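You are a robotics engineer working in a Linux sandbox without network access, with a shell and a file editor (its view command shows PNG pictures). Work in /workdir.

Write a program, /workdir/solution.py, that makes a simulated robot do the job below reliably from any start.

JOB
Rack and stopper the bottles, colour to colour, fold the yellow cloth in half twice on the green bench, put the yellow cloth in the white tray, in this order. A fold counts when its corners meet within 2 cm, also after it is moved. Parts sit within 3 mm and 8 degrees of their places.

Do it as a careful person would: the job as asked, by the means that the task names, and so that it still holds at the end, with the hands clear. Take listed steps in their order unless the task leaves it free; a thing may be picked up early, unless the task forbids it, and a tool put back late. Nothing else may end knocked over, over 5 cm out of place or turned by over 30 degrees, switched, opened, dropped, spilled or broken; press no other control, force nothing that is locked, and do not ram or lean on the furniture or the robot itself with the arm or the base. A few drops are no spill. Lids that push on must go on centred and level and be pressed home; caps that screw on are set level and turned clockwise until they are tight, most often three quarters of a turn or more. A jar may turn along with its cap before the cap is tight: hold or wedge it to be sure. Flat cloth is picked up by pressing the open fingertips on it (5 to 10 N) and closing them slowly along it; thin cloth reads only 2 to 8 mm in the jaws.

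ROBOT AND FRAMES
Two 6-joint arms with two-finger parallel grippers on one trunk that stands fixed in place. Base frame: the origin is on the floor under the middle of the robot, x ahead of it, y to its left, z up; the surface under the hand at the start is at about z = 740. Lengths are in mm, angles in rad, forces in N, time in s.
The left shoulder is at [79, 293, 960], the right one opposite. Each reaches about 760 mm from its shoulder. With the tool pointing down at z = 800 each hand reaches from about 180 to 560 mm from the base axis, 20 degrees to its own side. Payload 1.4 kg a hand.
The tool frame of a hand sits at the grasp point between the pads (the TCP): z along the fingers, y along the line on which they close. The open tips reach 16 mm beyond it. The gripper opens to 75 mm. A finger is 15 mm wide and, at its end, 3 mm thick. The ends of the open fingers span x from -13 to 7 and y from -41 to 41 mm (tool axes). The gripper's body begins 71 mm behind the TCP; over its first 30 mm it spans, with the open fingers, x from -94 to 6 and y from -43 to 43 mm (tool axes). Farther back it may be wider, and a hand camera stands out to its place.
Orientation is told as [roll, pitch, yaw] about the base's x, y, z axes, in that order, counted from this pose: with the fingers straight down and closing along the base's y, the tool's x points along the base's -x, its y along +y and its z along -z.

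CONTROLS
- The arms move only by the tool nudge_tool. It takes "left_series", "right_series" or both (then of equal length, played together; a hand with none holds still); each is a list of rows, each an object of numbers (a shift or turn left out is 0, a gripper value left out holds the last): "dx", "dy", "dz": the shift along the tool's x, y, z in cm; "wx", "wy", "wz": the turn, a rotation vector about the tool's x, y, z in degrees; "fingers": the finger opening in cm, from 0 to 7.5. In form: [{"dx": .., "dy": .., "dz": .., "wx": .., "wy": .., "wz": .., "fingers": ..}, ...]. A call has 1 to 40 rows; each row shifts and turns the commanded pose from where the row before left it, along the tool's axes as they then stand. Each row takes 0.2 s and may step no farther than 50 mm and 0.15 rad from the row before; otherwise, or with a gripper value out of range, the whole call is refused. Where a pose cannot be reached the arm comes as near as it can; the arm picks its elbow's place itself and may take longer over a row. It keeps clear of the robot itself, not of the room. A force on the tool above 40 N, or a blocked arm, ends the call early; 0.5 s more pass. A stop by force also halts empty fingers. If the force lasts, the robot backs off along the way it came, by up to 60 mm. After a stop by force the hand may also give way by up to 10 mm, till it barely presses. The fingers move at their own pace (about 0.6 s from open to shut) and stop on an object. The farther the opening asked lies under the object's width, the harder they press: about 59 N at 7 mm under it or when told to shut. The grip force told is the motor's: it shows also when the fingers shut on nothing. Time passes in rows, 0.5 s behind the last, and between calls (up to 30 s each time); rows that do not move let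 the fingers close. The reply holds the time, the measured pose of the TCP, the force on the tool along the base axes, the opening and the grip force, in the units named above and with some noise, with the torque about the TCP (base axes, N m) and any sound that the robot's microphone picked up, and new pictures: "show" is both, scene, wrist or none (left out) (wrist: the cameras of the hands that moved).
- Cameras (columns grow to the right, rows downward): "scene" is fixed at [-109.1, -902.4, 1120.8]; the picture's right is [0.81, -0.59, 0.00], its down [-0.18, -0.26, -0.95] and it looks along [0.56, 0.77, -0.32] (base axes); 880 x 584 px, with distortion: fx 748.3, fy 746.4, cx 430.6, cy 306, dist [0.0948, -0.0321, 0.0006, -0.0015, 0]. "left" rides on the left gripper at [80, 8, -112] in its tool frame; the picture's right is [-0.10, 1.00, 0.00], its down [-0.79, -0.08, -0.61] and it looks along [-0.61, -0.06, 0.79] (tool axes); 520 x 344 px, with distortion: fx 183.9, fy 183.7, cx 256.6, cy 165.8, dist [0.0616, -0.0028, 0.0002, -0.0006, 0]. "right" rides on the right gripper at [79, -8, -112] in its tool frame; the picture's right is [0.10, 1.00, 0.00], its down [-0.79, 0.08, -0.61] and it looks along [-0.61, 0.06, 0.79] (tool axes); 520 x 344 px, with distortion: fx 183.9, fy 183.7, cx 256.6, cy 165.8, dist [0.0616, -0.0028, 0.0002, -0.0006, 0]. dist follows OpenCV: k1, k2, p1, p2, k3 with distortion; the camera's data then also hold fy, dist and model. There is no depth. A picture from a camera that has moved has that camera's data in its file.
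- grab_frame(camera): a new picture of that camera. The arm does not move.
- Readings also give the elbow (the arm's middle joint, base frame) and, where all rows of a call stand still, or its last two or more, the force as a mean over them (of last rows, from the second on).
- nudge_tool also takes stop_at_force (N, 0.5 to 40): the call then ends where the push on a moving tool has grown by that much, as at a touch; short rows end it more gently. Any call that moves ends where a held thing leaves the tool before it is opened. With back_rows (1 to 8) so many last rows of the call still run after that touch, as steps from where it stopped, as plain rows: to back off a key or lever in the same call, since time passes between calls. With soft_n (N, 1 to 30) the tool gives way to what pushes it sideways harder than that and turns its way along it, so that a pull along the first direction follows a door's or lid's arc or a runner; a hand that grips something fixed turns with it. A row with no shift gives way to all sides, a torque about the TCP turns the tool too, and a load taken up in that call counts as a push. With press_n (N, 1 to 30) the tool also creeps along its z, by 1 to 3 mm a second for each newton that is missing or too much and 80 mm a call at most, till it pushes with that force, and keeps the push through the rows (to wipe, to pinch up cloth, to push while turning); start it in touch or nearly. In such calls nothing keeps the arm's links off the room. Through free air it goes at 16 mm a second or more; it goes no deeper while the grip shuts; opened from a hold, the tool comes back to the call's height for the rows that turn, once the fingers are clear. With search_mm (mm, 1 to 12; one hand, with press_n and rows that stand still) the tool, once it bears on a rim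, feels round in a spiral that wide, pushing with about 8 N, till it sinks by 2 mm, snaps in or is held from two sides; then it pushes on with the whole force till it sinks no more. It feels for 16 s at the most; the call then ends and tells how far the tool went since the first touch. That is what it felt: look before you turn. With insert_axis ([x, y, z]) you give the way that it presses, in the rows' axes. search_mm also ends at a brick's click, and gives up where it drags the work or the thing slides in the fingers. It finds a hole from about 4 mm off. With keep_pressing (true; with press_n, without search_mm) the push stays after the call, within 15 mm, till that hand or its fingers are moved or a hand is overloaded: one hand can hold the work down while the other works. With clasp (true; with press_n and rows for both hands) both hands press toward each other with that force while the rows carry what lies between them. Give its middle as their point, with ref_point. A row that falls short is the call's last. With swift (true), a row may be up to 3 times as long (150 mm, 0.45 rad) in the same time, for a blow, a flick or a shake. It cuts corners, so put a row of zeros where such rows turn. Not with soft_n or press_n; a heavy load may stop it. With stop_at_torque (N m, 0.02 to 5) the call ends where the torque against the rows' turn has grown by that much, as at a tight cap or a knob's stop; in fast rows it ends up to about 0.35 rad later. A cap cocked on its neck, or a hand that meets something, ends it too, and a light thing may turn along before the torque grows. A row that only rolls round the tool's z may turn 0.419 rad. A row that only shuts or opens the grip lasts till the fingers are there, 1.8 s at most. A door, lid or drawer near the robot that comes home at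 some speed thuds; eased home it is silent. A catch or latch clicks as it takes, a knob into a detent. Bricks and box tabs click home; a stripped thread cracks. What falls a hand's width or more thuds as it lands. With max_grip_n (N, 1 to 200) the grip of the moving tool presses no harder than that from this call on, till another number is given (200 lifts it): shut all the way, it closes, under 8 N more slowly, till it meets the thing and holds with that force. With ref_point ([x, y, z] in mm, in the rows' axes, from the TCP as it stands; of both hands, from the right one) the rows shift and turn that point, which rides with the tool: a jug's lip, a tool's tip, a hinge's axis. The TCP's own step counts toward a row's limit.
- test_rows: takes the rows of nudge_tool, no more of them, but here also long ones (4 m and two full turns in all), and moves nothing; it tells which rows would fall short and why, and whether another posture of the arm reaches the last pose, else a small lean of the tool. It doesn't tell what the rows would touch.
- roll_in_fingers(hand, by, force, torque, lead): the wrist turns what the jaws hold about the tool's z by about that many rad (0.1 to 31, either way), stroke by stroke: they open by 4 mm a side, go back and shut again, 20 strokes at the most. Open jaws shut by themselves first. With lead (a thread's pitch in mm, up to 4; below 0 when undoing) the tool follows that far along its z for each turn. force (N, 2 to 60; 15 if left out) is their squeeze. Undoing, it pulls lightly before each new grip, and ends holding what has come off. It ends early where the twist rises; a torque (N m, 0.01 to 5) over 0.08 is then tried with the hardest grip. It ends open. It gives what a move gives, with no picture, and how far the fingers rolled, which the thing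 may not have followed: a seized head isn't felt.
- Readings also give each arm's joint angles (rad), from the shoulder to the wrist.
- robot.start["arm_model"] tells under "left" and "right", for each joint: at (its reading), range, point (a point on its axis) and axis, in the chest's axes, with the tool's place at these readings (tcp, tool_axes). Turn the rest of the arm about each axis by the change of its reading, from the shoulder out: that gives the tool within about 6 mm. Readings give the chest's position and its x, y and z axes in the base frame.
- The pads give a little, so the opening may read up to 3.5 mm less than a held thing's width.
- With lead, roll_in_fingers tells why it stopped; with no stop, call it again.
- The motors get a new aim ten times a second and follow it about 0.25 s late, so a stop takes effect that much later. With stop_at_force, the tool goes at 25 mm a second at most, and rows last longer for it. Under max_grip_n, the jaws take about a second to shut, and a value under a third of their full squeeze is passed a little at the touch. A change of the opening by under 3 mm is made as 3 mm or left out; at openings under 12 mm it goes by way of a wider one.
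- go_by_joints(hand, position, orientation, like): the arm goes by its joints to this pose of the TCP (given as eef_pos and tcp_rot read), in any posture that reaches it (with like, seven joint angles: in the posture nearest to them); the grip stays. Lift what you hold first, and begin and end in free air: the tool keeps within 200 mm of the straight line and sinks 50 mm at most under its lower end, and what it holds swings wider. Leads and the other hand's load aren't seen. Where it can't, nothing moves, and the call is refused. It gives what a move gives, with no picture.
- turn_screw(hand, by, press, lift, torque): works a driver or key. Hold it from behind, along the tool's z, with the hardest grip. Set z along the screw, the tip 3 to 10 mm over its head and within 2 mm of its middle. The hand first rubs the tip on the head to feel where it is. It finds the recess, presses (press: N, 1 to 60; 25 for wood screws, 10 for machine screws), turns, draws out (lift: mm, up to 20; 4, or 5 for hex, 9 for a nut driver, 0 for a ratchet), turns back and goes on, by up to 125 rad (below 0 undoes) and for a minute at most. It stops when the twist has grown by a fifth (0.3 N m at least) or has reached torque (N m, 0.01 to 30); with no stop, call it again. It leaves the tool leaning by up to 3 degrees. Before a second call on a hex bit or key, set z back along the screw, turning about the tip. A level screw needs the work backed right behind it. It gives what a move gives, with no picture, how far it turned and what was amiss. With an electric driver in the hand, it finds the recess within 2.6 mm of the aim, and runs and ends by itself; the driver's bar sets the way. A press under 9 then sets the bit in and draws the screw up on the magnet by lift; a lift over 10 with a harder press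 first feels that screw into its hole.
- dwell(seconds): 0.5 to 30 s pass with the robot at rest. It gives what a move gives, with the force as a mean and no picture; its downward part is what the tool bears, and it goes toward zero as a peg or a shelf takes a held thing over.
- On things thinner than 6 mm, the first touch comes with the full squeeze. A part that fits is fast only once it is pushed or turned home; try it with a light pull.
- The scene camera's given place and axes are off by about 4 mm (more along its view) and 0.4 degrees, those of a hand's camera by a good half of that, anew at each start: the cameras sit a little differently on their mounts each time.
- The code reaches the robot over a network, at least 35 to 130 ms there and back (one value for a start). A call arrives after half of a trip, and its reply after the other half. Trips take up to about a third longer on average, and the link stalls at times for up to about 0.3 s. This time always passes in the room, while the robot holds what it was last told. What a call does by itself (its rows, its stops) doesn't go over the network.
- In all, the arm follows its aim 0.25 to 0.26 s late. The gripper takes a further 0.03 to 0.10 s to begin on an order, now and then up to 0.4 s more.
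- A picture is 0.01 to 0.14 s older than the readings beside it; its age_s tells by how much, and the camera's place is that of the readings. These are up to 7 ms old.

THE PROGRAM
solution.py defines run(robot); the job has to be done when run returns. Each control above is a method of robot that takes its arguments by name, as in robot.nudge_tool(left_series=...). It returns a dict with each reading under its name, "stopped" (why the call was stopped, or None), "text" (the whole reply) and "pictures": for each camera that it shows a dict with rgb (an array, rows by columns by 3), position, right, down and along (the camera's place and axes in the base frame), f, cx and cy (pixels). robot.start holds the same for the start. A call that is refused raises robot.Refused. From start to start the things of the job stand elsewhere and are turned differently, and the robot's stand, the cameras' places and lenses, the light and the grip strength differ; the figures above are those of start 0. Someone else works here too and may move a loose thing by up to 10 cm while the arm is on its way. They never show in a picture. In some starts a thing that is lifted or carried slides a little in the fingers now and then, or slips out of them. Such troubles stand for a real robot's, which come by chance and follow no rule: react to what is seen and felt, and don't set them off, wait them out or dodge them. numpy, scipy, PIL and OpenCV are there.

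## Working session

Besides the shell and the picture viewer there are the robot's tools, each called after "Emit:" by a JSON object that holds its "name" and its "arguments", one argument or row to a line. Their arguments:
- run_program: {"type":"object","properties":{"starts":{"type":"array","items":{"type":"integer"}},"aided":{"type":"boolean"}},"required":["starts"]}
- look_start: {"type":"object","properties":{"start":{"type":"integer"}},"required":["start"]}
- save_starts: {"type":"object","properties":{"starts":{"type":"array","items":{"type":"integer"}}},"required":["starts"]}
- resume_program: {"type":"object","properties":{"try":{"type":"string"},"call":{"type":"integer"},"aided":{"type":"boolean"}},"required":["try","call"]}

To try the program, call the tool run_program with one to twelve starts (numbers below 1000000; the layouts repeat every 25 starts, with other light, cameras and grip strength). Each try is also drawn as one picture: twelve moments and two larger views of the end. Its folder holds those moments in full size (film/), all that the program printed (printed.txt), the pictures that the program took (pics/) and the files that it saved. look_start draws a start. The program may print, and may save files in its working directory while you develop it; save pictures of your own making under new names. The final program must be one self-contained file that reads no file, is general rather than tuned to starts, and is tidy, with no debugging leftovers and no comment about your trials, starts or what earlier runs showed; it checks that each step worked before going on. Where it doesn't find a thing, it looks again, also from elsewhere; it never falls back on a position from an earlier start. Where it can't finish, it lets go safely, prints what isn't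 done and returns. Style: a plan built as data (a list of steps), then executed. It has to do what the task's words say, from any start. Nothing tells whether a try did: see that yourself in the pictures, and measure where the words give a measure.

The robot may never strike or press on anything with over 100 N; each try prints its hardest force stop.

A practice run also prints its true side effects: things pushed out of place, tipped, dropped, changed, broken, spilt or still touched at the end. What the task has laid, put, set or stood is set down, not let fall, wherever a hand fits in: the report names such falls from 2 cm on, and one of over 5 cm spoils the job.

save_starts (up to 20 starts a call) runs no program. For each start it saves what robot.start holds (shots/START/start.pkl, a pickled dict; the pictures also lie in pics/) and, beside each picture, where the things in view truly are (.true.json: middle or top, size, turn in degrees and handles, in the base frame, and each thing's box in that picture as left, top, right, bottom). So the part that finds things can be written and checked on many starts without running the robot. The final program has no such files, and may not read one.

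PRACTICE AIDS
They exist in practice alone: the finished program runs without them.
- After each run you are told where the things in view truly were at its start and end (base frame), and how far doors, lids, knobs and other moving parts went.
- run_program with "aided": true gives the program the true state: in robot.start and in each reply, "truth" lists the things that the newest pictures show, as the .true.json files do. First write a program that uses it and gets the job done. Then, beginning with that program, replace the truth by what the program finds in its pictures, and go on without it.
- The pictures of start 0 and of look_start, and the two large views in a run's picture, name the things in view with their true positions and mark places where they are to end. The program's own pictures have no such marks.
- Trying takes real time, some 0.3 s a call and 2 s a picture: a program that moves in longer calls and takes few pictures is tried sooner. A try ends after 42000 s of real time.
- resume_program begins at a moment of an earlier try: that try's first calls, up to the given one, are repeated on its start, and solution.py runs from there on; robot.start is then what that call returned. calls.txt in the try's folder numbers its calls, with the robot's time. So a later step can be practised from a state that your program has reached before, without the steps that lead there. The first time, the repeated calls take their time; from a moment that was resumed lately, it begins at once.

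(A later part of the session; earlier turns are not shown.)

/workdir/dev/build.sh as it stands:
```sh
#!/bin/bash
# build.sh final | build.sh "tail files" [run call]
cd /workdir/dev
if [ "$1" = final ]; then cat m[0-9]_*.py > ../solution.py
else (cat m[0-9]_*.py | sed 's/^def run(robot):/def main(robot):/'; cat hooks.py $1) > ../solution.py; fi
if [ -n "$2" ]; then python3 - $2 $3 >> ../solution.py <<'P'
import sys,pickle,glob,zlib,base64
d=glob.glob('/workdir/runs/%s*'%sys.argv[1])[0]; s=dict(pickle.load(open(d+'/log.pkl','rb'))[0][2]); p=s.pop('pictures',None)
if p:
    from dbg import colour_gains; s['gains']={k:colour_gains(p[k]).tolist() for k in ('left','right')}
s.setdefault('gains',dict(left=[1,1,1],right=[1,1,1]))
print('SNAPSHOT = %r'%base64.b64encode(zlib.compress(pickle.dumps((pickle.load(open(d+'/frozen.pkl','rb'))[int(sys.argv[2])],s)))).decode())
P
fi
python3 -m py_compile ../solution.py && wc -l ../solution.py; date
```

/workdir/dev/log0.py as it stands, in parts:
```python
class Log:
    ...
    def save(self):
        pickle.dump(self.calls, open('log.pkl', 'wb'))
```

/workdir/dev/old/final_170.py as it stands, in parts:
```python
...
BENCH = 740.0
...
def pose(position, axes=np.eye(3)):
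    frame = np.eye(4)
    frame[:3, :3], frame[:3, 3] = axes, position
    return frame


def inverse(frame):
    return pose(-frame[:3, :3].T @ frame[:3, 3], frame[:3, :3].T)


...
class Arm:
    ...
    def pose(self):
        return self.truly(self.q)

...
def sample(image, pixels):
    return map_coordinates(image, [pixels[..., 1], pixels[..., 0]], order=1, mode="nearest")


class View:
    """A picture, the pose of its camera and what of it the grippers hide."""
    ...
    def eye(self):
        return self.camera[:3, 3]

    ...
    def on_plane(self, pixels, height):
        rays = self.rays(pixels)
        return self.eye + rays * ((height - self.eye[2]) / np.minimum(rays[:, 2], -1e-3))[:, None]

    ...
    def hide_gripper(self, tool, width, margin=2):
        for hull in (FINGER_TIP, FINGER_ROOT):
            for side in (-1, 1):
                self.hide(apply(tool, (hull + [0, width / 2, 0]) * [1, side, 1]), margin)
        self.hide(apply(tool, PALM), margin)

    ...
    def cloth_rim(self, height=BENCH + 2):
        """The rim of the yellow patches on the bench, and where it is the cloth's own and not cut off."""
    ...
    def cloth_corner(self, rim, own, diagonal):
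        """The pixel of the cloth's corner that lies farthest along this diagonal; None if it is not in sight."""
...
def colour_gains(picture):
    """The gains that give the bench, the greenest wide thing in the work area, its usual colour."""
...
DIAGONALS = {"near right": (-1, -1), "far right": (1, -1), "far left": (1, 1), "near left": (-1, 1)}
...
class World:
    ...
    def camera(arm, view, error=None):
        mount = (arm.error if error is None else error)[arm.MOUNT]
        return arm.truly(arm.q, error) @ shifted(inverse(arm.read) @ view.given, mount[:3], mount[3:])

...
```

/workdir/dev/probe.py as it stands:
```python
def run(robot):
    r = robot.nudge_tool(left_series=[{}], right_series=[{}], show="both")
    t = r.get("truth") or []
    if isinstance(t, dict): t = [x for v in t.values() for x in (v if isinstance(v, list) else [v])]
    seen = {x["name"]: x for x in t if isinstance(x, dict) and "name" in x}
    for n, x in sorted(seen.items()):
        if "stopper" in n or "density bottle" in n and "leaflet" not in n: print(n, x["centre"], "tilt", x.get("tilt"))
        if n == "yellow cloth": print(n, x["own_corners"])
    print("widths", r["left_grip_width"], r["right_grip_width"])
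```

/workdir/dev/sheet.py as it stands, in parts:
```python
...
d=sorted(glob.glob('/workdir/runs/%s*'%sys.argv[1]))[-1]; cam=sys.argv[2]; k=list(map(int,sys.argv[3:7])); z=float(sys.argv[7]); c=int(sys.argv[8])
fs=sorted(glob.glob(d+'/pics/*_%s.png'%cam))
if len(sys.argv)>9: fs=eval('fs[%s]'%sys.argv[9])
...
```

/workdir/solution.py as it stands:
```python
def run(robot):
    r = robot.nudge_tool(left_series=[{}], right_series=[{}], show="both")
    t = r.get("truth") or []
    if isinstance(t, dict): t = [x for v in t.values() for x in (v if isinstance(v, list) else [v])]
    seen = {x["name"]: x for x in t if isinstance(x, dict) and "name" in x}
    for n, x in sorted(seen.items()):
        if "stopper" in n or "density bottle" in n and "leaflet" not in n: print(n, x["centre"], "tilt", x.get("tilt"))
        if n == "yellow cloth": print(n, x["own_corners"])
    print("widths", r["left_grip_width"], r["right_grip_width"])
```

Emit:
{"name": "resume_program", "arguments": {
  "try": "170_start516",
  "call": 350,
  "aided": true
}}

```text
start 516: the program ran to its end; ended at 596 s after 1 calls; force stops 0; side effects: none; picture: runs/172_start516/film.png
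truly, at the start (base frame, mm): bottle rack middle [440.0, 260.0, 753.0], turned -90.0 degrees; red density bottle middle [628.0, 177.0, 783.0], turned -91.0 degrees; red stopper middle [559.0, 249.0, 765.0], turned -91.0 degrees; blue density bottle middle [630.0, 320.0, 783.0], turned -91.0 degrees; blue stopper middle [558.0, 177.0, 765.0], turned -91.0 degrees; black density bottle middle [629.0, 249.0, 783.0], turned -91.0 degrees; black stopper middle [560.0, 321.0, 765.0], turned -91.0 degrees; yellow cloth middle [514.0, -60.0, 741.0], its own corners [[367.0, -226.0, 741.0], [664.0, -229.0, 742.0], [662.0, 110.0, 741.0], [364.0, 106.0, 746.0]], 100% lying open; green bench top [520.0, -60.0, 740.0], turned -90.0 degrees; cloth tray top [510.0, -390.0, 744.0], turned -90.0 degrees; white tray middle [510.0, -390.0, 752.0], turned -90.0 degrees
truly, at the end (base frame, mm): bottle rack middle [441.0, 260.0, 753.0], turned -90.0 degrees; red density bottle middle [446.0, 331.0, 789.0], turned -88.0 degrees; red stopper middle [446.0, 331.0, 835.0], turned -80.0 degrees; blue density bottle middle [446.0, 259.0, 789.0], turned -52.0 degrees; blue stopper middle [446.0, 259.0, 835.0], turned -81.0 degrees; black density bottle middle [446.0, 187.0, 789.0], turned -101.0 degrees; black stopper middle [446.0, 186.0, 835.0], turned -125.0 degrees; yellow cloth middle [512.0, -395.0, 748.0], its own corners [[583.0, -316.0, 746.0], [586.0, -318.0, 745.0], [583.0, -316.0, 749.0], [582.0, -316.0, 748.0]], 26% lying open; green bench top [520.0, -60.0, 740.0], turned -90.0 degrees; cloth tray top [510.0, -390.0, 744.0], turned -90.0 degrees; white tray middle [510.0, -390.0, 752.0], turned -90.0 degrees; bottle tray middle [599.0, 249.0, 748.0], turned -91.0 degrees
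black density bottle [446.0, 187.0, 789.0] tilt 0
black stopper [446.0, 186.0, 835.0] tilt 0
blue density bottle [446.0, 259.0, 789.0] tilt 0
blue stopper [446.0, 259.0, 835.0] tilt 1
red density bottle [446.0, 331.0, 789.0] tilt 0
red stopper [446.0, 331.0, 835.0] tilt 0
yellow cloth [[583.0, -316.0, 746.0], [586.0, -318.0, 745.0], [583.0, -316.0, 749.0], [582.0, -316.0, 748.0]]
widths 74.9 75.0
```

Emit:
{"name": "resume_program", "arguments": {
  "try": "170_start513",
  "call": 336,
  "aided": true
}}

```text
start 513: the program ran to its end; ended at 562 s after 1 calls; force stops 0; side effects: none; picture: runs/173_start513/film.png
truly, at the start (base frame, mm): bottle rack middle [440.0, 260.0, 753.0], turned -90.0 degrees; red density bottle middle [637.0, 188.0, 783.0], turned -92.0 degrees; red stopper middle [570.0, 263.0, 765.0], turned -92.0 degrees; blue density bottle middle [643.0, 332.0, 783.0], turned -92.0 degrees; blue stopper middle [567.0, 191.0, 765.0], turned -92.0 degrees; black density bottle middle [640.0, 260.0, 783.0], turned -92.0 degrees; black stopper middle [573.0, 335.0, 765.0], turned -92.0 degrees; yellow cloth middle [514.0, -60.0, 741.0], its own corners [[367.0, -226.0, 741.0], [664.0, -229.0, 742.0], [662.0, 110.0, 741.0], [364.0, 106.0, 746.0]], 100% lying open; green bench top [520.0, -60.0, 740.0], turned -90.0 degrees; cloth tray top [510.0, -390.0, 744.0], turned -90.0 degrees; white tray middle [510.0, -390.0, 752.0], turned -90.0 degrees
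truly, at the end (base frame, mm): bottle rack middle [440.0, 260.0, 753.0], turned -90.0 degrees; red density bottle middle [446.0, 332.0, 789.0], turned -121.0 degrees; red stopper middle [446.0, 332.0, 835.0], turned -86.0 degrees; blue density bottle middle [446.0, 261.0, 789.0], turned -72.0 degrees; blue stopper middle [447.0, 260.0, 835.0], turned -86.0 degrees; black density bottle middle [446.0, 188.0, 789.0], turned -105.0 degrees; black stopper middle [446.0, 187.0, 835.0], turned -128.0 degrees; yellow cloth middle [510.0, -396.0, 748.0], its own corners [[585.0, -321.0, 746.0], [588.0, -323.0, 745.0], [587.0, -321.0, 749.0], [583.0, -320.0, 748.0]], 26% lying open; green bench top [520.0, -60.0, 740.0], turned -90.0 degrees; cloth tray top [510.0, -390.0, 744.0], turned -90.0 degrees; white tray middle [510.0, -390.0, 752.0], turned -90.0 degrees; bottle tray middle [609.0, 261.0, 748.0], turned -92.0 degrees
truly, parts that move: chest of test sheets this monday drawer slides from 0 (shut) to 260 (open) mm: 0 at the start, 0 to 0 on the way, 0 at the end
black density bottle [446.0, 188.0, 789.0] tilt 0
black stopper [446.0, 187.0, 835.0] tilt 1
blue density bottle [446.0, 261.0, 789.0] tilt 0
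blue stopper [447.0, 260.0, 835.0] tilt 0
red density bottle [446.0, 332.0, 789.0] tilt 0
red stopper [446.0, 332.0, 835.0] tilt 0
yellow cloth [[585.0, -321.0, 746.0], [588.0, -323.0, 745.0], [587.0, -321.0, 749.0], [583.0, -320.0, 748.0]]
widths 74.8 74.5
```

```bash
cd /workdir/dev; sed -n '1,182p' m2_vision.py; sed -n '221,311p' m3_world.py
```

```text
# ---------------------------------------------------------------- pictures

FINGER_TIP = np.array([[6, 0, 16], [6, 3, 16], [-8, 0, 16], [6, 8, -15], [6, 0, -15], [-24, 0, -15]])
FINGER_ROOT = np.array([[6, 8, -15], [6, 0, -15], [-24, 0, -15], [6, 24, -50], [6, 27, -66], [6, 0, -66],
                        [-88, 0, -66]])
PALM = np.array([[8, -64, -60], [8, 64, -60], [8, -45, -105], [8, 45, -105], [-30, -45, -150], [-30, 45, -150]])
EDGE_WEIGHTS = {"red": (1, -0.6, -0.6), "blue": (-1, -0.1, 0.8), "black": (-0.4, -0.4, -0.3),
                "white": (1.5, -1.6, 0.1), "yellow": (1, -0.3, -0.7)}
BENCH_COLOUR = np.array([127.0, 150.0, 135.0])
WORK_AREA = np.array([[220.0, -700.0], [730.0, 620.0]])


def in_work_area(points):
    return np.all((points[:, :2] > WORK_AREA[0]) & (points[:, :2] < WORK_AREA[1]), axis=1)


def ramp(values, low, high):
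    return np.clip((values - low) / (high - low), 0, 1)


def sample(image, pixels):
    return map_coordinates(image, [pixels[..., 1], pixels[..., 0]], order=1, mode="nearest")


class View:
    """A picture, the pose of its camera and what of it the grippers hide."""

    def __init__(self, picture, gains=1.0):
        axes = np.column_stack([picture["right"], picture["down"], picture["along"]])
        self.given = pose(picture["position"], Rotation.from_matrix(axes).as_matrix())
        self.camera = self.given
        self.focal = np.array([picture["f"], picture.get("fy", picture["f"])])
        self.centre = np.array([picture["cx"], picture["cy"]])
        self.distortion = np.array(picture.get("dist", np.zeros(5)), float)
        self.rgb = self.balanced(np.asarray(picture["rgb"]), gains)
        self.hidden = np.zeros(self.rgb.shape[:2], np.uint8)
        red, green, blue = cv2.GaussianBlur(self.rgb, (0, 0), 0.6).transpose(2, 0, 1)
        total = red + green + blue + 30
        self.shares = {
            "red": ramp((red - np.maximum(green, blue) - abs(green - blue)) / total, 0.05, 0.13),
            "blue": ramp((blue - np.maximum(red, green)) / total, 0.025, 0.08),
            "yellow": ramp((np.minimum(red, green) - blue) / total, 0.07, 0.13) * (red > 0.95 * green),
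        }
        plain = 1 - np.maximum(self.shares["red"], self.shares["blue"])
        self.shares["black"] = ramp(np.maximum(np.maximum(red, green), blue), 95, 73) * plain
        self.shares["green"] = ramp((green - np.maximum(red, blue)) / total, 0.005, 0.02)
        self.shares["white"] = (ramp((green - red) / total, 0.038, 0.018) * ramp(green, 70, 100)
                                * plain * (1 - self.shares["yellow"]))
        self.shares["glass"] = (ramp((blue - red) / total, -0.002, 0.008) * ramp(green, 100, 130)
                                * plain * (1 - self.shares["green"]))

    @staticmethod
    def balanced(rgb, gains):
        """The picture with its brightness and colour cast set by the green bench; what is overexposed stays white."""
        red, green, blue = (rgb * gains).transpose(2, 0, 1)
        bench = (green > 1.09 * red) & (green > 1.03 * blue) & (green > 70)
        if bench.mean() > 0.02:
            gains = np.clip(BENCH_COLOUR / np.median(rgb[bench], axis=0), 0.7 * gains, 1.45 * gains)
        return np.minimum(rgb * gains, 250 * np.min(gains)).astype(np.float32)

    @property
    def eye(self):
        return self.camera[:3, 3]

    def project(self, points, camera=None):
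        camera = self.camera if camera is None else camera
        local = (np.asarray(points, float) - camera[:3, 3]) @ camera[:3, :3]
        depth = np.maximum(local[..., 2], 1.0)
        x, y = local[..., 0] / depth, local[..., 1] / depth
        k1, k2, p1, p2, k3 = self.distortion
        square = np.minimum(x * x + y * y, 4.0)
        radial = 1 + square * (k1 + square * (k2 + square * k3))
        return np.stack([x * radial + 2 * p1 * x * y + p2 * (square + 2 * x * x),
                         y * radial + 2 * p2 * x * y + p1 * (square + 2 * y * y)], -1) * self.focal + self.centre

    def rays(self, pixels):
        matrix = np.array([[self.focal[0], 0, self.centre[0]], [0, self.focal[1], self.centre[1]], [0, 0, 1]])
        flat = cv2.undistortPoints(np.asarray(pixels, float).reshape(-1, 1, 2), matrix, self.distortion)
        return np.c_[flat.reshape(-1, 2), np.ones(len(flat))] @ self.camera[:3, :3].T

    def on_plane(self, pixels, height):
        rays = self.rays(pixels)
        return self.eye + rays * ((height - self.eye[2]) / np.minimum(rays[:, 2], -1e-3))[:, None]

    def hide(self, points, margin=2):
        """Mark the convex hull of these points as hidden."""
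        points = points[(points - self.eye) @ self.camera[:3, 2] > 10]
        if len(points) > 2:
            hull = cv2.convexHull(np.clip(self.project(points), -4000, 4000).round().astype(np.int32))
            cv2.fillConvexPoly(self.hidden, hull, 1)
            cv2.polylines(self.hidden, [hull], True, 1, 2 * margin)

    def hide_gripper(self, tool, width, margin=2):
        for hull in (FINGER_TIP, FINGER_ROOT):
            for side in (-1, 1):
                self.hide(apply(tool, (hull + [0, width / 2, 0]) * [1, side, 1]), margin)
        self.hide(apply(tool, PALM), margin)

    def shows(self, pixels):
        size = np.array(self.hidden.shape[::-1])
        inside = np.all((pixels > 2) & (pixels < size - 3), axis=-1)
        cells = np.clip(pixels, 0, size - 1).round().astype(int)
        return inside & (self.hidden[cells[..., 1], cells[..., 0]] == 0)

    def edges(self, colour, points, inward, reach):
        """Look across an outline for the colour's edge: its pixels, normals and where there was one."""
        pixels = self.project(points)
        along = unit(self.project(points + 0.2 * np.cross(inward, unit(points - self.eye))) - pixels)
        normals = along[:, ::-1] * [-1, 1]
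        normals *= np.sign(np.sum((self.project(points + 0.2 * inward) - pixels) * normals, 1))[:, None]
        steps = np.arange(-reach - 1.5, reach + 1.51, 0.25)
        across = pixels[:, None] + steps[None, :, None] * normals[:, None]
        image = self.rgb @ np.array(EDGE_WEIGHTS[colour], np.float32)
        profile = sum(sample(image, across + k * along[:, None]) for k in (-1, 0, 1)) / 3
        slope = 4 * gaussian_filter1d(profile, 2.6, axis=1, order=1, mode="nearest")
        best, each = np.argmax(slope[:, 6:-6], 1) + 6, np.arange(len(points))
        before, peak, after = slope[each, best - 1], slope[each, best], slope[each, best + 1]
        offset = steps[best] + 0.125 * np.clip((before - after) / np.minimum(before - 2 * peak + after, -1e-6), -1, 1)
        found = pixels + offset[:, None] * normals
        sharp = (peak > (3.5 if colour == "white" else 6)) & (peak >= before) & (peak >= after)
        coloured = sample(self.shares[colour], found + 1.5 * normals) > 0.25
        return found, normals, sharp & coloured & self.shows(found)

    def cloth_rim(self, height=BENCH + 2):
        """The rim of the yellow patches on the bench, and where it is the cloth's own and not cut off."""
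        patch = cv2.morphologyEx(((self.shares["yellow"] > 0.5) & (self.hidden == 0)).astype(np.uint8),
                                 cv2.MORPH_OPEN, np.ones((2, 2)))
        blind = cv2.dilate(self.hidden, np.ones((7, 7)), borderValue=1)
        points, own = [np.zeros((0, 3))], [np.zeros(0, bool)]
        for contour in cv2.findContours(patch, cv2.RETR_EXTERNAL, cv2.CHAIN_APPROX_NONE)[0]:
            if cv2.contourArea(contour) > 150:
                rim = self.on_plane(contour[:, 0], height)
                if np.mean(in_work_area(rim)) > 0.8:
                    points.append(rim)
                    own.append(blind[contour[:, 0, 1], contour[:, 0, 0]] == 0)
        return np.vstack(points), np.concatenate(own)

    def cloth_corner(self, rim, own, diagonal):
        """The pixel of the cloth's corner that lies farthest along this diagonal; None if it is not in sight."""
        tip = rim[np.argmax(rim[:, :2] @ diagonal)]
        distance = np.linalg.norm(rim - tip, axis=1)
        if not own[distance < 15].all() or np.linalg.norm(tip - self.eye) > 3.5 * (self.eye[2] - BENCH):
            return None
        across, normals, offsets = np.cross(UP, np.r_[diagonal, 0]), [], []
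        for side in (-1, 1):
            leg = rim[own & (distance > 10) & (distance < 40) & (side * (rim - tip) @ across > 0)]
            if len(leg) < 4:
                return None
            along = unit(np.mean(leg - tip, axis=0))
            points, inward = tip + np.arange(6, 40, 2)[:, None] * along, side * np.cross(UP, along)
            pixels, sides, good = self.edges("yellow", points, np.tile(inward, (len(points), 1)), 3)
            good &= sample(self.shares["green"], pixels - 4 * sides) > 0.4
            if good.sum() < 7:
                return None
            found = self.on_plane(pixels[good], tip[2])[:, :2].astype(np.float32)
            dx, dy, x, y = cv2.fitLine(found, cv2.DIST_HUBER, 0, 0.01, 0.01).ravel()
            normals.append([-dy, dx])
            offsets.append(dx * y - dy * x)
        if abs(np.linalg.det(normals)) < 0.7:
            return None
        corner = np.r_[np.linalg.solve(normals, offsets), tip[2]]
        return self.project(corner) if np.linalg.norm(corner - tip) < 12 else None


def colour_gains(picture):
    """The gains that give the bench, the greenest wide thing in the work area, its usual colour."""
    rgb = cv2.GaussianBlur(np.asarray(picture["rgb"], np.float32), (0, 0), 1.5)
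    rows, columns = np.nonzero(rgb[..., 1] > 60)
    colours = rgb[rows, columns][in_work_area(View(picture).on_plane(np.c_[columns, rows], BENCH))]
    greenness = colours[:, 1] / np.maximum(colours[:, 0], 1.06 * colours[:, 2])
    return BENCH_COLOUR / np.median(colours[greenness > np.percentile(greenness, 90) - 0.06], axis=0)


# ---------------------------------------------------------------- things

RING_OUTER, RING_INNER, RING_FLOOR, RING_TOP = 28.8, 23.35, 10.0, 26.0
BOTTLE_RADIUS, BAND_LOW, BAND_HIGH, BOTTLE_SHOULDER, BOTTLE_TOP, NECK_RADIUS = 22.3, 20.0, 30.1, 42.0, 78.0, 8.5
HEAD_RADIUS, HEAD_LOW, HEAD_HIGH, STOPPER_TOP = 8.25, 13.4, 28.2, 42.0
TRAY_HALF, TRAY_RIM, TRAY_FLOOR = np.array([135.0, 120.0]), 24.0, 4.0
DIAGONALS = {"near right": (-1, -1), "far right": (1, -1), "far left": (1, 1), "near left": (-1, 1)}
    def observe(self, arm, picture, kinds=("ring", "bottle", "stopper")):
        """Take in a picture of this arm's camera and return its view."""
        self.age(arm)
        view = View(picture, self.gains[arm])
        if arm not in self.mounted and arm.width > 70:
            self.find_mount(arm, view)
        view.camera = self.camera(arm, view)
        view.hide_gripper(arm.pose, arm.width)
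        for other in self.arms.values():
            if other is not arm:
                view.hide_gripper(other.pose, other.width, 6)
        camera_slopes = self.slopes(arm, lambda error: self.camera(arm, view, error))
        sighted = {}
        for thing in self.things.values():
            thing.seen = False
            place = self.sight(view, thing, camera_slopes) if thing.kind in kinds and not thing.held else None
            if place is not None:
                level = np.array([[0, 0, thing.LEVEL[thing.kind]]] * 2)
                sighted[thing] = level, view.project(level @ thing.lean.T + place[:3]), np.eye(2)
        prior, cover = self.state.copy(), self.cover
        for reaches in ((0, 0), (0, 0), (3, 9), (2, 5), (1.5, 3), (1.5, 2)):
            rows = []
            for thing, rough in sighted.items():
                reach = reaches[thing.kind == "tray"]
                marks = self.marks(view, thing, reach) if reach else rough
                thing.seen = marks is not None
                if thing.seen:
                    slopes, misses = self.linearise(view, camera_slopes, thing, *marks)
                    noise = self.EDGE_NOISE * np.hypot(1, 4 * misses / reach) if reach else np.full(2, 1.5)
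                    rows.append((slopes, misses, noise * (1.5 if thing.kind == "tray" else 1)))
            if not rows:
                self.state[:], cover = prior, self.cover
                break
            slopes, misses, noise = (np.concatenate(part) for part in zip(*rows))
            cover = self.correct(prior, slopes, misses, noise)
            view.camera = self.camera(arm, view)
        self.cover = cover
        view.camera = self.camera(arm, view)
        for thing in sighted:
            thing.sightings += thing.seen
        if "corner" in kinds:
            self.find_corners(arm, view, camera_slopes)
        if arm.load:
            self.find_load(arm, view)
        return view

    def forget_cloth(self, heights=(2, 2, 2, 2)):
        """The cloth has been handled: its corners lie elsewhere, about this high over the bench."""
        for corner, height in zip(self.corners, heights):
            corner.known, corner.sightings, corner.place[2] = False, 0, BENCH + height
            corner.rest = height

    @property
    def cloth(self):
        """The x and y of the cloth's corners: near right, far right, far left, near left."""
        return np.array([corner.place[:2] for corner in self.corners])

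    @property
    def cloth_known(self):
        return all(corner.known for corner in self.corners)

    def find_corners(self, arm, view, camera_slopes):
        """Take in the corners of the cloth that the picture shows; if it was moved, start anew."""
        rim, own = view.cloth_rim()
        found = {}
        for corner, diagonal in zip(self.corners, DIAGONALS.values()):
            pixel = view.cloth_corner(rim, own, diagonal) if len(rim) else None
            corner.seen = pixel is not None
            if corner.seen:
                found[corner] = pixel

        def rows(corner):
            slopes, misses = self.linearise(view, camera_slopes, corner, np.zeros((2, 3)), found[corner], np.eye(2))
            blur = (0.4 + 0.15 * corner.rest) * view.focal[0] / np.linalg.norm(corner.foot - view.eye)
            return slopes, misses, np.full(2, np.hypot(0.5, blur))

        for corner in found:
            if corner.known:
                slopes, misses, noise = rows(corner)
                if misses @ np.linalg.solve(slopes @ self.cover @ slopes.T + np.diag(noise ** 2), misses) > 30:
                    self.forget_cloth([each.rest for each in self.corners])
        for corner, pixel in found.items():
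            if not corner.known:
                self.put(corner, view.on_plane([pixel], BENCH + corner.rest)[0], 100, 1.5 + 0.4 * corner.rest)
            corner.sightings += 1
        prior, cover = self.state.copy(), self.cover
        for _ in range(3 if found else 0):
            cover = self.correct(prior, *(np.concatenate(part) for part in zip(*map(rows, found))))
            view.camera = self.camera(arm, view)
        self.cover = cover
```

```bash
cd /workdir/dev; cat > t_c520.py <<'E'
import glob,json,sys,numpy as np
from PIL import Image
src=open('old/final_170.py').read()
for k,(a,b) in enumerate([('''3.5 * (self.eye[2] - BENCH):
            return None''','''3.5 * (self.eye[2] - BENCH):
            return "hid" if not own[distance < 15].all() else "far"'''),('''if len(leg) < 4:
                return None''','''if len(leg) < 4:
                return "leg"'''),('''            good &= sample(self.shares["green"], pixels - 4 * sides) > 0.4
            if good.sum() < 7:
                return None''','''            g0 = good.sum(); good &= sample(self.shares["green"], pixels - 4 * sides) > 0.4
            if good.sum() < 7:
                return "edge%d:%d/%d" % (side, g0, good.sum())'''),('''< 0.7:
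            return None
        corner''','''< 0.7:
            return "det"
        corner'''),('- tip) < 12 else None','- tip) < 12 else "off"')]):
    assert a in src,k; src=src.replace(a,b)
exec(src)
def load(f):
    p=json.load(open(f[:-3]+'json')); p=dict(p,rgb=np.array(Image.open(f).convert('RGB'))); p.setdefault('f',p.get('fx')); return p
d='/workdir/runs/170_start%s/pics/'%sys.argv[1]
fs=sorted(glob.glob(d+'*_left.png')); g=colour_gains(load(fs[0])); print(fs[0][-12:],g)
M=pose([80,8,-112],Rotation.from_matrix(np.array([[-.1,1,0],[-.79,-.08,-.61],[-.61,-.06,.79]]).T).as_matrix())
for f in fs:
    if not int(sys.argv[2])<=int(f.split('/')[-1][:3])<=int(sys.argv[3]): continue
    v=View(load(f),g); v.hide_gripper(v.camera@inverse(M),12); rim,own=v.cloth_rim()
    print(f[-12:-9],v.eye.round(),[(r if isinstance(r,str) else v.on_plane([r],742)[0,:2].round().tolist()) for r in (v.cloth_corner(rim,own,dd) for dd in DIAGONALS.values())])
E
python3 t_c520.py 520 254 283
```

```text
000_left.png [0.90475904 0.95515167 1.00819974]
254 [ 281.   60. 1004.] ['hid', [694.0, -270.0], 'edge-1:17/1', 'hid']
256 [ 236.  -47. 1002.] [[372.0, -248.0], [703.0, -270.0], 'edge-1:17/2', [374.0, 95.0]]
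259 [ 295.   10. 1002.] ['hid', [692.0, -264.0], 'edge-1:17/2', 'hid']
261 [ 221.  111. 1003.] [[373.0, -244.0], [701.0, -272.0], 'hid', [377.0, 98.0]]
263 [ 327.  -42. 1003.] ['hid', [689.0, -264.0], 'edge-1:17/5', 'hid']
265 [ 318.  -98. 1004.] ['hid', 'hid', 'edge-1:17/5', 'hid']
267 [ 216.   25. 1004.] [[376.0, -250.0], 'off', 'edge-1:17/1', [378.0, 96.0]]
269 [ 262.  167. 1002.] ['hid', [688.0, -264.0], 'hid', [374.0, 101.0]]
273 [ 267.   59. 1001.] [[369.0, -243.0], [694.0, -270.0], 'edge-1:17/2', [374.0, 97.0]]
275 [ 233.  -46. 1002.] [[372.0, -249.0], [705.0, -271.0], 'edge-1:17/0', [375.0, 95.0]]
277 [ 295.   12. 1001.] ['hid', [695.0, -265.0], 'edge-1:17/3', 'hid']
279 [ 222.  110. 1002.] [[372.0, -244.0], [699.0, -273.0], 'hid', [377.0, 98.0]]
281 [ 329.  -40. 1001.] ['hid', [689.0, -264.0], 'edge-1:17/4', 'hid']
283 [ 319.  -97. 1005.] ['hid', 'hid', [686.0, 100.0], 'hid']
```

Emit:
{"name": "resume_program", "arguments": {
  "try": "170_start520",
  "call": 355,
  "aided": true
}}

```text
start 520: the program ran to its end; ended at 579 s after 1 calls; force stops 0; side effects: none; picture: runs/174_start520/film.png
truly, at the start (base frame, mm): bottle rack middle [440.0, 260.0, 753.0], turned -90.0 degrees; red density bottle middle [641.0, 178.0, 783.0], turned -88.0 degrees; red stopper middle [568.0, 247.0, 765.0], turned -88.0 degrees; blue density bottle middle [634.0, 322.0, 783.0], turned -88.0 degrees; blue stopper middle [571.0, 175.0, 765.0], turned -88.0 degrees; black density bottle middle [638.0, 250.0, 783.0], turned -88.0 degrees; black stopper middle [565.0, 319.0, 765.0], turned -88.0 degrees; yellow cloth middle [514.0, -60.0, 741.0], its own corners [[367.0, -226.0, 741.0], [664.0, -229.0, 742.0], [662.0, 110.0, 741.0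], [364.0, 106.0, 746.0]], 100% lying open; green bench top [520.0, -60.0, 740.0], turned -90.0 degrees; cloth tray top [510.0, -390.0, 744.0], turned -90.0 degrees; white tray middle [510.0, -390.0, 752.0], turned -90.0 degrees
truly, at the end (base frame, mm): bottle rack middle [440.0, 260.0, 753.0], turned -90.0 degrees; red density bottle middle [446.0, 331.0, 789.0], turned -25.0 degrees; red stopper middle [445.0, 330.0, 835.0], turned -76.0 degrees; blue density bottle middle [446.0, 259.0, 789.0], turned -66.0 degrees; blue stopper middle [445.0, 259.0, 835.0], turned -81.0 degrees; black density bottle middle [445.0, 188.0, 789.0], turned -97.0 degrees; black stopper middle [444.0, 188.0, 835.0], turned -121.0 degrees; yellow cloth middle [514.0, -395.0, 748.0], its own corners [[591.0, -322.0, 746.0], [593.0, -324.0, 745.0], [590.0, -319.0, 749.0], [586.0, -319.0, 747.0]], 26% lying open; green bench top [520.0, -60.0, 740.0], turned -90.0 degrees; cloth tray top [510.0, -390.0, 744.0], turned -90.0 degrees; white tray middle [510.0, -390.0, 752.0], turned -90.0 degrees; bottle tray middle [606.0, 249.0, 748.0], turned -88.0 degrees
black density bottle [445.0, 188.0, 789.0] tilt 0
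black stopper [444.0, 188.0, 835.0] tilt 0
blue density bottle [446.0, 259.0, 789.0] tilt 0
blue stopper [445.0, 259.0, 835.0] tilt 0
red density bottle [446.0, 331.0, 789.0] tilt 0
red stopper [445.0, 330.0, 835.0] tilt 0
yellow cloth [[591.0, -322.0, 746.0], [593.0, -324.0, 745.0], [590.0, -319.0, 749.0], [586.0, -319.0, 747.0]]
widths 75.0 75.0
```

Emit:
{"name": "resume_program", "arguments": {
  "try": "170_start523",
  "call": 344,
  "aided": true
}}

```text
start 523: the program ran to its end; ended at 577 s after 1 calls; force stops 0; side effects: none; picture: runs/175_start523/film.png
truly, at the start (base frame, mm): bottle rack middle [440.0, 310.0, 753.0], turned -90.0 degrees; red density bottle middle [633.0, 227.0, 783.0], turned -87.0 degrees; red stopper middle [559.0, 295.0, 765.0], turned -87.0 degrees; blue density bottle middle [624.0, 371.0, 783.0], turned -87.0 degrees; blue stopper middle [563.0, 223.0, 765.0], turned -87.0 degrees; black density bottle middle [629.0, 299.0, 783.0], turned -87.0 degrees; black stopper middle [554.0, 367.0, 765.0], turned -87.0 degrees; yellow cloth middle [514.0, -10.0, 741.0], its own corners [[367.0, -176.0, 741.0], [664.0, -179.0, 742.0], [662.0, 160.0, 741.0], [364.0, 156.0, 746.0]], 100% lying open; green bench top [520.0, -10.0, 740.0], turned -90.0 degrees; cloth tray top [510.0, -340.0, 744.0], turned -90.0 degrees; white tray middle [510.0, -340.0, 752.0], turned -90.0 degrees
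truly, at the end (base frame, mm): bottle rack middle [440.0, 310.0, 753.0], turned -90.0 degrees; red density bottle middle [445.0, 381.0, 789.0], turned -99.0 degrees; red stopper middle [445.0, 381.0, 835.0], turned -73.0 degrees; blue density bottle middle [445.0, 310.0, 789.0], turned -47.0 degrees; blue stopper middle [445.0, 309.0, 835.0], turned -77.0 degrees; black density bottle middle [445.0, 238.0, 789.0], turned -95.0 degrees; black stopper middle [445.0, 238.0, 835.0], turned -58.0 degrees; yellow cloth middle [514.0, -346.0, 748.0], its own corners [[581.0, -266.0, 746.0], [585.0, -267.0, 745.0], [587.0, -266.0, 749.0], [585.0, -266.0, 747.0]], 27% lying open; green bench top [520.0, -10.0, 740.0], turned -90.0 degrees; cloth tray top [510.0, -340.0, 744.0], turned -90.0 degrees; white tray middle [510.0, -340.0, 752.0], turned -90.0 degrees; bottle tray middle [596.0, 297.0, 748.0], turned -87.0 degrees
black density bottle [445.0, 238.0, 789.0] tilt 0
black stopper [445.0, 238.0, 835.0] tilt 0
blue density bottle [445.0, 310.0, 789.0] tilt 0
blue stopper [445.0, 309.0, 835.0] tilt 1
red density bottle [445.0, 381.0, 789.0] tilt 0
red stopper [445.0, 381.0, 835.0] tilt 0
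yellow cloth [[581.0, -266.0, 746.0], [585.0, -267.0, 745.0], [587.0, -266.0, 749.0], [585.0, -266.0, 747.0]]
widths 74.6 75.0
```

```bash
cd /workdir/dev; cat > t_c521.py <<'E'
import glob,json,sys,numpy as np
from PIL import Image
src=open('old/final_170.py').read()
a='good &= sample(self.shares["green"], pixels - 4 * sides) > 0.4'; assert a in src
exec(src.replace(a,'good &= np.any([sample(self.shares["green"], pixels - out * sides) > 0.4 for out in OUT], axis=0)'))
def load(f):
    p=json.load(open(f[:-3]+'json')); p=dict(p,rgb=np.array(Image.open(f).convert('RGB'))); p.setdefault('f',p.get('fx')); return p
M={'left':pose([80,8,-112],Rotation.from_matrix(np.array([[-.1,1,0],[-.79,-.08,-.61],[-.61,-.06,.79]]).T).as_matrix()),
   'right':pose([79,-8,-112],Rotation.from_matrix(np.array([[.1,1,0],[-.79,.08,-.61],[-.61,.06,.79]]).T).as_matrix())}
V=[(4,),(2,4),(2.5,4),(2,3,4)]
for d in sorted(glob.glob('/workdir/runs/170_start*')):
    n=np.zeros((len(V),4),int); moved=0; new=[]
    for side in M:
        fs=sorted(glob.glob(d+'/pics/*_%s.png'%side)); g=colour_gains(load(fs[0]))
        if side=='left': fs=fs[-(18 if '520' in d else 7):]
        for f in fs[1:]:
            v=View(load(f),g); v.hide_gripper(v.camera@inverse(M[side]),12); rim,own=v.cloth_rim()
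            if not len(rim): continue
            R=[]
            for k,OUT in enumerate(V):
                R.append([v.cloth_corner(rim,own,dd) for dd in DIAGONALS.values()]); n[k]+=[r is not None for r in R[-1]]
            for c,(r0,r1) in enumerate(zip(R[0],R[1])):
                if r0 is not None and r1 is not None: moved=max(moved,np.linalg.norm(r0-r1))
                if r0 is None and r1 is not None: new.append((f,c,r1))
    print(d[-3:],' '.join(map(str,n)),'max shift %.1f px'%moved)
    globals().setdefault('NEW',[]).extend(new)
from PIL import ImageDraw
S=Image.new('RGB',(160*8,160*((len(NEW)+7)//8)))
for k,(f,c,r) in enumerate(NEW):
    x,y=np.round(r).astype(int); im=Image.open(f).convert('RGB').crop((x-20,y-20,x+20,y+20)).resize((160,160),Image.BICUBIC); D=ImageDraw.Draw(im)
    u,w=(r-[x,y]+20.5)*4; D.ellipse((u-2,w-2,u+2,w+2),fill=(255,0,0)); D.text((2,2),f.split('start')[1][:3]+' '+f.split('/')[-1][:5]+' c%d'%c,fill=(0,0,255)); S.paste(im,(k%8*160,k//8*160))
S.save('/workdir/pics/newcorners.png'); print(len(NEW))
E
python3 t_c521.py; cmp probe.py ../solution.py && echo probe in place
```

```text
512 [12 17 18  9] [12 17 18  9] [12 17 18  9] [12 17 18  9] max shift 0.0 px
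513 [14 17 17 13] [14 17 17 13] [14 17 17 13] [14 17 17 13] max shift 0.0 px
514 [14 19 16 14] [14 19 16 14] [14 19 16 14] [14 19 16 14] max shift 0.0 px
515 [12 16 18 12] [12 16 18 12] [12 16 18 12] [12 16 18 12] max shift 0.0 px
516 [12 17 18 13] [12 17 18 13] [12 17 18 13] [12 17 18 13] max shift 0.0 px
517 [13 16 16 12] [13 16 16 12] [13 16 16 12] [13 16 16 12] max shift 0.0 px
518 [14 20 17 12] [14 20 17 12] [14 20 17 12] [14 20 17 12] max shift 0.0 px
519 [13 21 17 14] [13 21 17 14] [13 21 17 14] [13 21 17 14] max shift 0.3 px
520 [19 26 16 18] [19 26 25 18] [19 26 23 18] [19 26 25 18] max shift 0.0 px
521 [13 17 18 11] [13 17 18 11] [13 17 18 11] [13 17 18 11] max shift 0.0 px
522 [13 16 16 11] [13 16 16 11] [13 16 16 11] [13 16 16 11] max shift 0.0 px
523 [13 20 15 14] [13 20 15 14] [13 20 15 14] [13 20 15 14] max shift 0.5 px
9
probe in place
```

View /workdir/pics/newcorners.png

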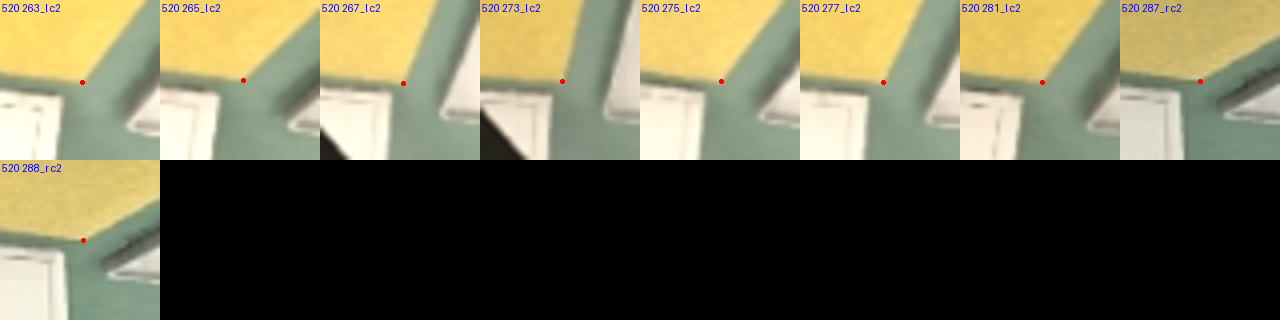

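Emit:
{"name": "resume_program", "arguments": {
  "try": "170_start517",
  "call": 329,
  "aided": true
}}

```text
start 517: the program ran to its end; ended at 569 s after 1 calls; force stops 0; side effects: none; picture: runs/176_start517/film.png
truly, at the start (base frame, mm): bottle rack middle [440.0, 260.0, 753.0], turned -90.0 degrees; red density bottle middle [639.0, 195.0, 783.0], turned -92.0 degrees; red stopper middle [572.0, 270.0, 765.0], turned -92.0 degrees; blue density bottle middle [644.0, 339.0, 783.0], turned -92.0 degrees; blue stopper middle [569.0, 198.0, 765.0], turned -92.0 degrees; black density bottle middle [642.0, 267.0, 783.0], turned -92.0 degrees; black stopper middle [574.0, 342.0, 765.0], turned -92.0 degrees; yellow cloth middle [514.0, -60.0, 741.0], its own corners [[367.0, -226.0, 741.0], [664.0, -229.0, 742.0], [662.0, 110.0, 741.0], [364.0, 106.0, 746.0]], 100% lying open; green bench top [520.0, -60.0, 740.0], turned -90.0 degrees; cloth tray top [510.0, -390.0, 744.0], turned -90.0 degrees
truly, at the end (base frame, mm): bottle rack middle [440.0, 260.0, 753.0], turned -90.0 degrees; red density bottle middle [445.0, 332.0, 789.0], turned -122.0 degrees; red stopper middle [444.0, 332.0, 835.0], turned -84.0 degrees; blue density bottle middle [444.0, 260.0, 789.0], turned -56.0 degrees; blue stopper middle [444.0, 260.0, 835.0], turned -86.0 degrees; black density bottle middle [444.0, 187.0, 789.0], turned -105.0 degrees; black stopper middle [444.0, 187.0, 835.0], turned -97.0 degrees; yellow cloth middle [510.0, -392.0, 748.0], its own corners [[584.0, -316.0, 746.0], [587.0, -317.0, 745.0], [582.0, -314.0, 749.0], [579.0, -313.0, 747.0]], 26% lying open; green bench top [520.0, -60.0, 740.0], turned -90.0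 degrees; cloth tray top [510.0, -390.0, 744.0], turned -90.0 degrees; white tray middle [510.0, -390.0, 752.0], turned -90.0 degrees; bottle tray middle [611.0, 268.0, 748.0], turned -92.0 degrees
truly, parts that move: chest of test sheets this monday drawer slides from 0 (shut) to 260 (open) mm: 0 at the start, 0 to 0 on the way, 0 at the end
black density bottle [444.0, 187.0, 789.0] tilt 0
black stopper [444.0, 187.0, 835.0] tilt 1
blue density bottle [444.0, 260.0, 789.0] tilt 0
blue stopper [444.0, 260.0, 835.0] tilt 0
red density bottle [445.0, 332.0, 789.0] tilt 0
red stopper [444.0, 332.0, 835.0] tilt 0
yellow cloth [[584.0, -316.0, 746.0], [587.0, -317.0, 745.0], [582.0, -314.0, 749.0], [579.0, -313.0, 747.0]]
widths 75.0 75.0
```

Emit:
{"name": "resume_program", "arguments": {
  "try": "170_start514",
  "call": 337,
  "aided": true
}}

```text
start 514: the program ran to its end; ended at 598 s after 1 calls; force stops 0; side effects: none; picture: runs/177_start514/film.png
truly, at the start (base frame, mm): bottle rack middle [440.0, 160.0, 753.0], turned -90.0 degrees; red density bottle middle [626.0, 81.0, 783.0], turned -91.0 degrees; red stopper middle [557.0, 154.0, 765.0], turned -91.0 degrees; blue density bottle middle [627.0, 225.0, 783.0], turned -91.0 degrees; blue stopper middle [556.0, 82.0, 765.0], turned -91.0 degrees; black density bottle middle [627.0, 153.0, 783.0], turned -91.0 degrees; black stopper middle [557.0, 226.0, 765.0], turned -91.0 degrees; yellow cloth middle [514.0, -160.0, 741.0], its own corners [[367.0, -326.0, 741.0], [664.0, -329.0, 742.0], [662.0, 10.0, 741.0], [364.0, 6.0, 746.0]], 100% lying open; green bench top [520.0, -160.0, 740.0], turned -90.0 degrees; cloth tray top [510.0, -490.0, 744.0], turned -90.0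 degrees; white tray middle [510.0, -490.0, 752.0], turned -90.0 degrees
truly, at the end (base frame, mm): bottle rack middle [441.0, 160.0, 753.0], turned -90.0 degrees; red density bottle middle [447.0, 232.0, 789.0], turned -51.0 degrees; red stopper middle [447.0, 232.0, 835.0], turned -84.0 degrees; blue density bottle middle [447.0, 160.0, 789.0], turned -73.0 degrees; blue stopper middle [447.0, 159.0, 835.0], turned -57.0 degrees; black density bottle middle [445.0, 88.0, 789.0], turned -105.0 degrees; black stopper middle [445.0, 88.0, 835.0], turned -97.0 degrees; yellow cloth middle [528.0, -505.0, 748.0], its own corners [[606.0, -434.0, 746.0], [610.0, -436.0, 745.0], [609.0, -436.0, 749.0], [606.0, -434.0, 748.0]], 26% lying open; green bench top [520.0, -160.0, 740.0], turned -90.0 degrees; cloth tray top [510.0, -490.0, 744.0], turned -90.0 degrees; white tray middle [510.0, -490.0, 752.0], turned -90.0 degrees; bottle tray middle [595.0, 153.0, 748.0], turned -91.0 degrees
black density bottle [445.0, 88.0, 789.0] tilt 0
black stopper [445.0, 88.0, 835.0] tilt 0
blue density bottle [447.0, 160.0, 789.0] tilt 0
blue stopper [447.0, 159.0, 835.0] tilt 1
red density bottle [447.0, 232.0, 789.0] tilt 0
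red stopper [447.0, 232.0, 835.0] tilt 1
yellow cloth [[606.0, -434.0, 746.0], [610.0, -436.0, 745.0], [609.0, -436.0, 749.0], [606.0, -434.0, 748.0]]
widths 75.2 75.2
```

Emit:
{"name": "resume_program", "arguments": {
  "try": "170_start512",
  "call": 375,
  "aided": true
}}

```text
start 512: the program ran to its end; ended at 638 s after 1 calls; force stops 0; side effects: none; picture: runs/178_start512/film.png
truly, at the start (base frame, mm): bottle rack middle [440.0, 260.0, 753.0], turned -90.0 degrees; red density bottle middle [644.0, 195.0, 783.0], turned -89.0 degrees; red stopper middle [573.0, 266.0, 765.0], turned -89.0 degrees; blue density bottle middle [642.0, 339.0, 783.0], turned -89.0 degrees; blue stopper middle [574.0, 194.0, 765.0], turned -89.0 degrees; black density bottle middle [643.0, 267.0, 783.0], turned -89.0 degrees; black stopper middle [572.0, 338.0, 765.0], turned -89.0 degrees; yellow cloth middle [514.0, -60.0, 741.0], its own corners [[367.0, -226.0, 741.0], [664.0, -229.0, 742.0], [662.0, 110.0, 741.0], [364.0, 106.0, 746.0]], 100% lying open; green bench top [520.0, -60.0, 740.0], turned -90.0 degrees; cloth tray top [510.0, -390.0, 744.0], turned -90.0 degrees
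truly, at the end (base frame, mm): bottle rack middle [441.0, 260.0, 753.0], turned -90.0 degrees; red density bottle middle [447.0, 332.0, 789.0], turned -30.0 degrees; red stopper middle [446.0, 332.0, 835.0], turned -76.0 degrees; blue density bottle middle [446.0, 259.0, 789.0], turned -69.0 degrees; blue stopper middle [446.0, 259.0, 835.0], turned -85.0 degrees; black density bottle middle [445.0, 188.0, 789.0], turned -102.0 degrees; black stopper middle [445.0, 189.0, 835.0], turned -125.0 degrees; yellow cloth middle [510.0, -397.0, 749.0], its own corners [[581.0, -320.0, 746.0], [584.0, -322.0, 745.0], [589.0, -323.0, 749.0], [583.0, -323.0, 747.0]], 26% lying open; green bench top [520.0, -60.0, 740.0], turned -90.0 degrees; cloth tray top [510.0, -390.0, 744.0], turned -90.0 degrees; white tray middle [510.0, -390.0, 752.0], turned -90.0 degrees; bottle tray middle [612.0, 268.0, 748.0], turned -90.0 degrees
black density bottle [445.0, 188.0, 789.0] tilt 0
black stopper [445.0, 189.0, 835.0] tilt 0
blue density bottle [446.0, 259.0, 789.0] tilt 0
blue stopper [446.0, 259.0, 835.0] tilt 0
red density bottle [447.0, 332.0, 789.0] tilt 0
red stopper [446.0, 332.0, 835.0] tilt 1
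yellow cloth [[581.0, -320.0, 746.0], [584.0, -322.0, 745.0], [589.0, -323.0, 749.0], [583.0, -323.0, 747.0]]
widths 74.8 75.0
```

```bash
cd /workdir/dev; cp old/final_170.py ../solution.py
```

```text
(no output)
```

```bash
cd /workdir/dev; python3 - <<'E'
s=open('m2_vision.py').read()
a='            good &= sample(self.shares["green"], pixels - 4 * sides) > 0.4\n'; assert a in s
s=s.replace(a,'            good &= np.any([sample(self.shares["green"], pixels - out * sides) > 0.4 for out in (2, 4)], axis=0)\n')
open('m2_vision.py','w').write(s)
E
./build.sh final; cp ../solution.py old/final_179.py; diff old/final_170.py old/final_179.py; awk 'length>120' ../solution.py | wc -l
python3 - <<'E'
import ast,re,collections
src=open('/workdir/solution.py').read(); T=ast.parse(src)
words=collections.Counter(re.findall(r'[A-Za-z_]\w*',src)); defs=set()
for n in ast.walk(T):
    if isinstance(n,(ast.FunctionDef,ast.ClassDef)): defs.add(n.name)
    if isinstance(n,ast.Name) and isinstance(n.ctx,ast.Store): defs.add(n.id)
    if isinstance(n,ast.Attribute) and isinstance(n.ctx,ast.Store): defs.add(n.attr)
    if isinstance(n,(ast.Import,ast.ImportFrom)): defs|={(a.asname or a.name) for a in n.names}
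print('used once:',[d for d in defs if words[d]<2])
for f in ast.walk(T):
    if isinstance(f,ast.FunctionDef):
        st={n.id for n in ast.walk(f) if isinstance(n,ast.Name) and isinstance(n.ctx,ast.Store)}|{a.arg for a in f.args.args}
        ld={n.id for n in ast.walk(f) if isinstance(n,ast.Name) and isinstance(n.ctx,ast.Load)}
        if st-ld-{'_','self'}: print('unused in',f.name,st-ld-{'_','self'})
E
grep -n "#\|print(\|open(\|truth\|pickle" ../solution.py | cut -c1-150
```

```text
1955 ../solution.py
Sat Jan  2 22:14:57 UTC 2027
401c401
<             good &= sample(self.shares["green"], pixels - 4 * sides) > 0.4
---
>             good &= np.any([sample(self.shares["green"], pixels - out * sides) > 0.4 for out in (2, 4)], axis=0)
0
used once: ['run', '__getitem__']
22:# ---------------------------------------------------------------- geometry
87:# ---------------------------------------------------------------- arms
112:        # The readings are nearly right in position in the middle of the reach, whatever the joints' offsets.
250:# ---------------------------------------------------------------- pictures
423:# ---------------------------------------------------------------- things
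614:# ---------------------------------------------------------------- the world as estimated
995:# ---------------------------------------------------------------- moving and looking
1114:# ---------------------------------------------------------------- bottles and stoppers
1407:        # The camera tells distance poorly; the rim's height tells it better.
1534:# ---------------------------------------------------------------- the cloth
1816:    # The hanging ends skim the bench, the stiff first crease last, until they all trail; then the hand comes down.
1868:    # The cloth never hangs free, which would let its inner layers sag; it trails into line with the tray.
1879:# ---------------------------------------------------------------- the job
1931:        print(f"Trying to {step.name}: {trouble}.")
1955:    print("Not done: " + "; ".join(step.name for step in left_to_do) + "." if left_to_do else "The job is done.")
```

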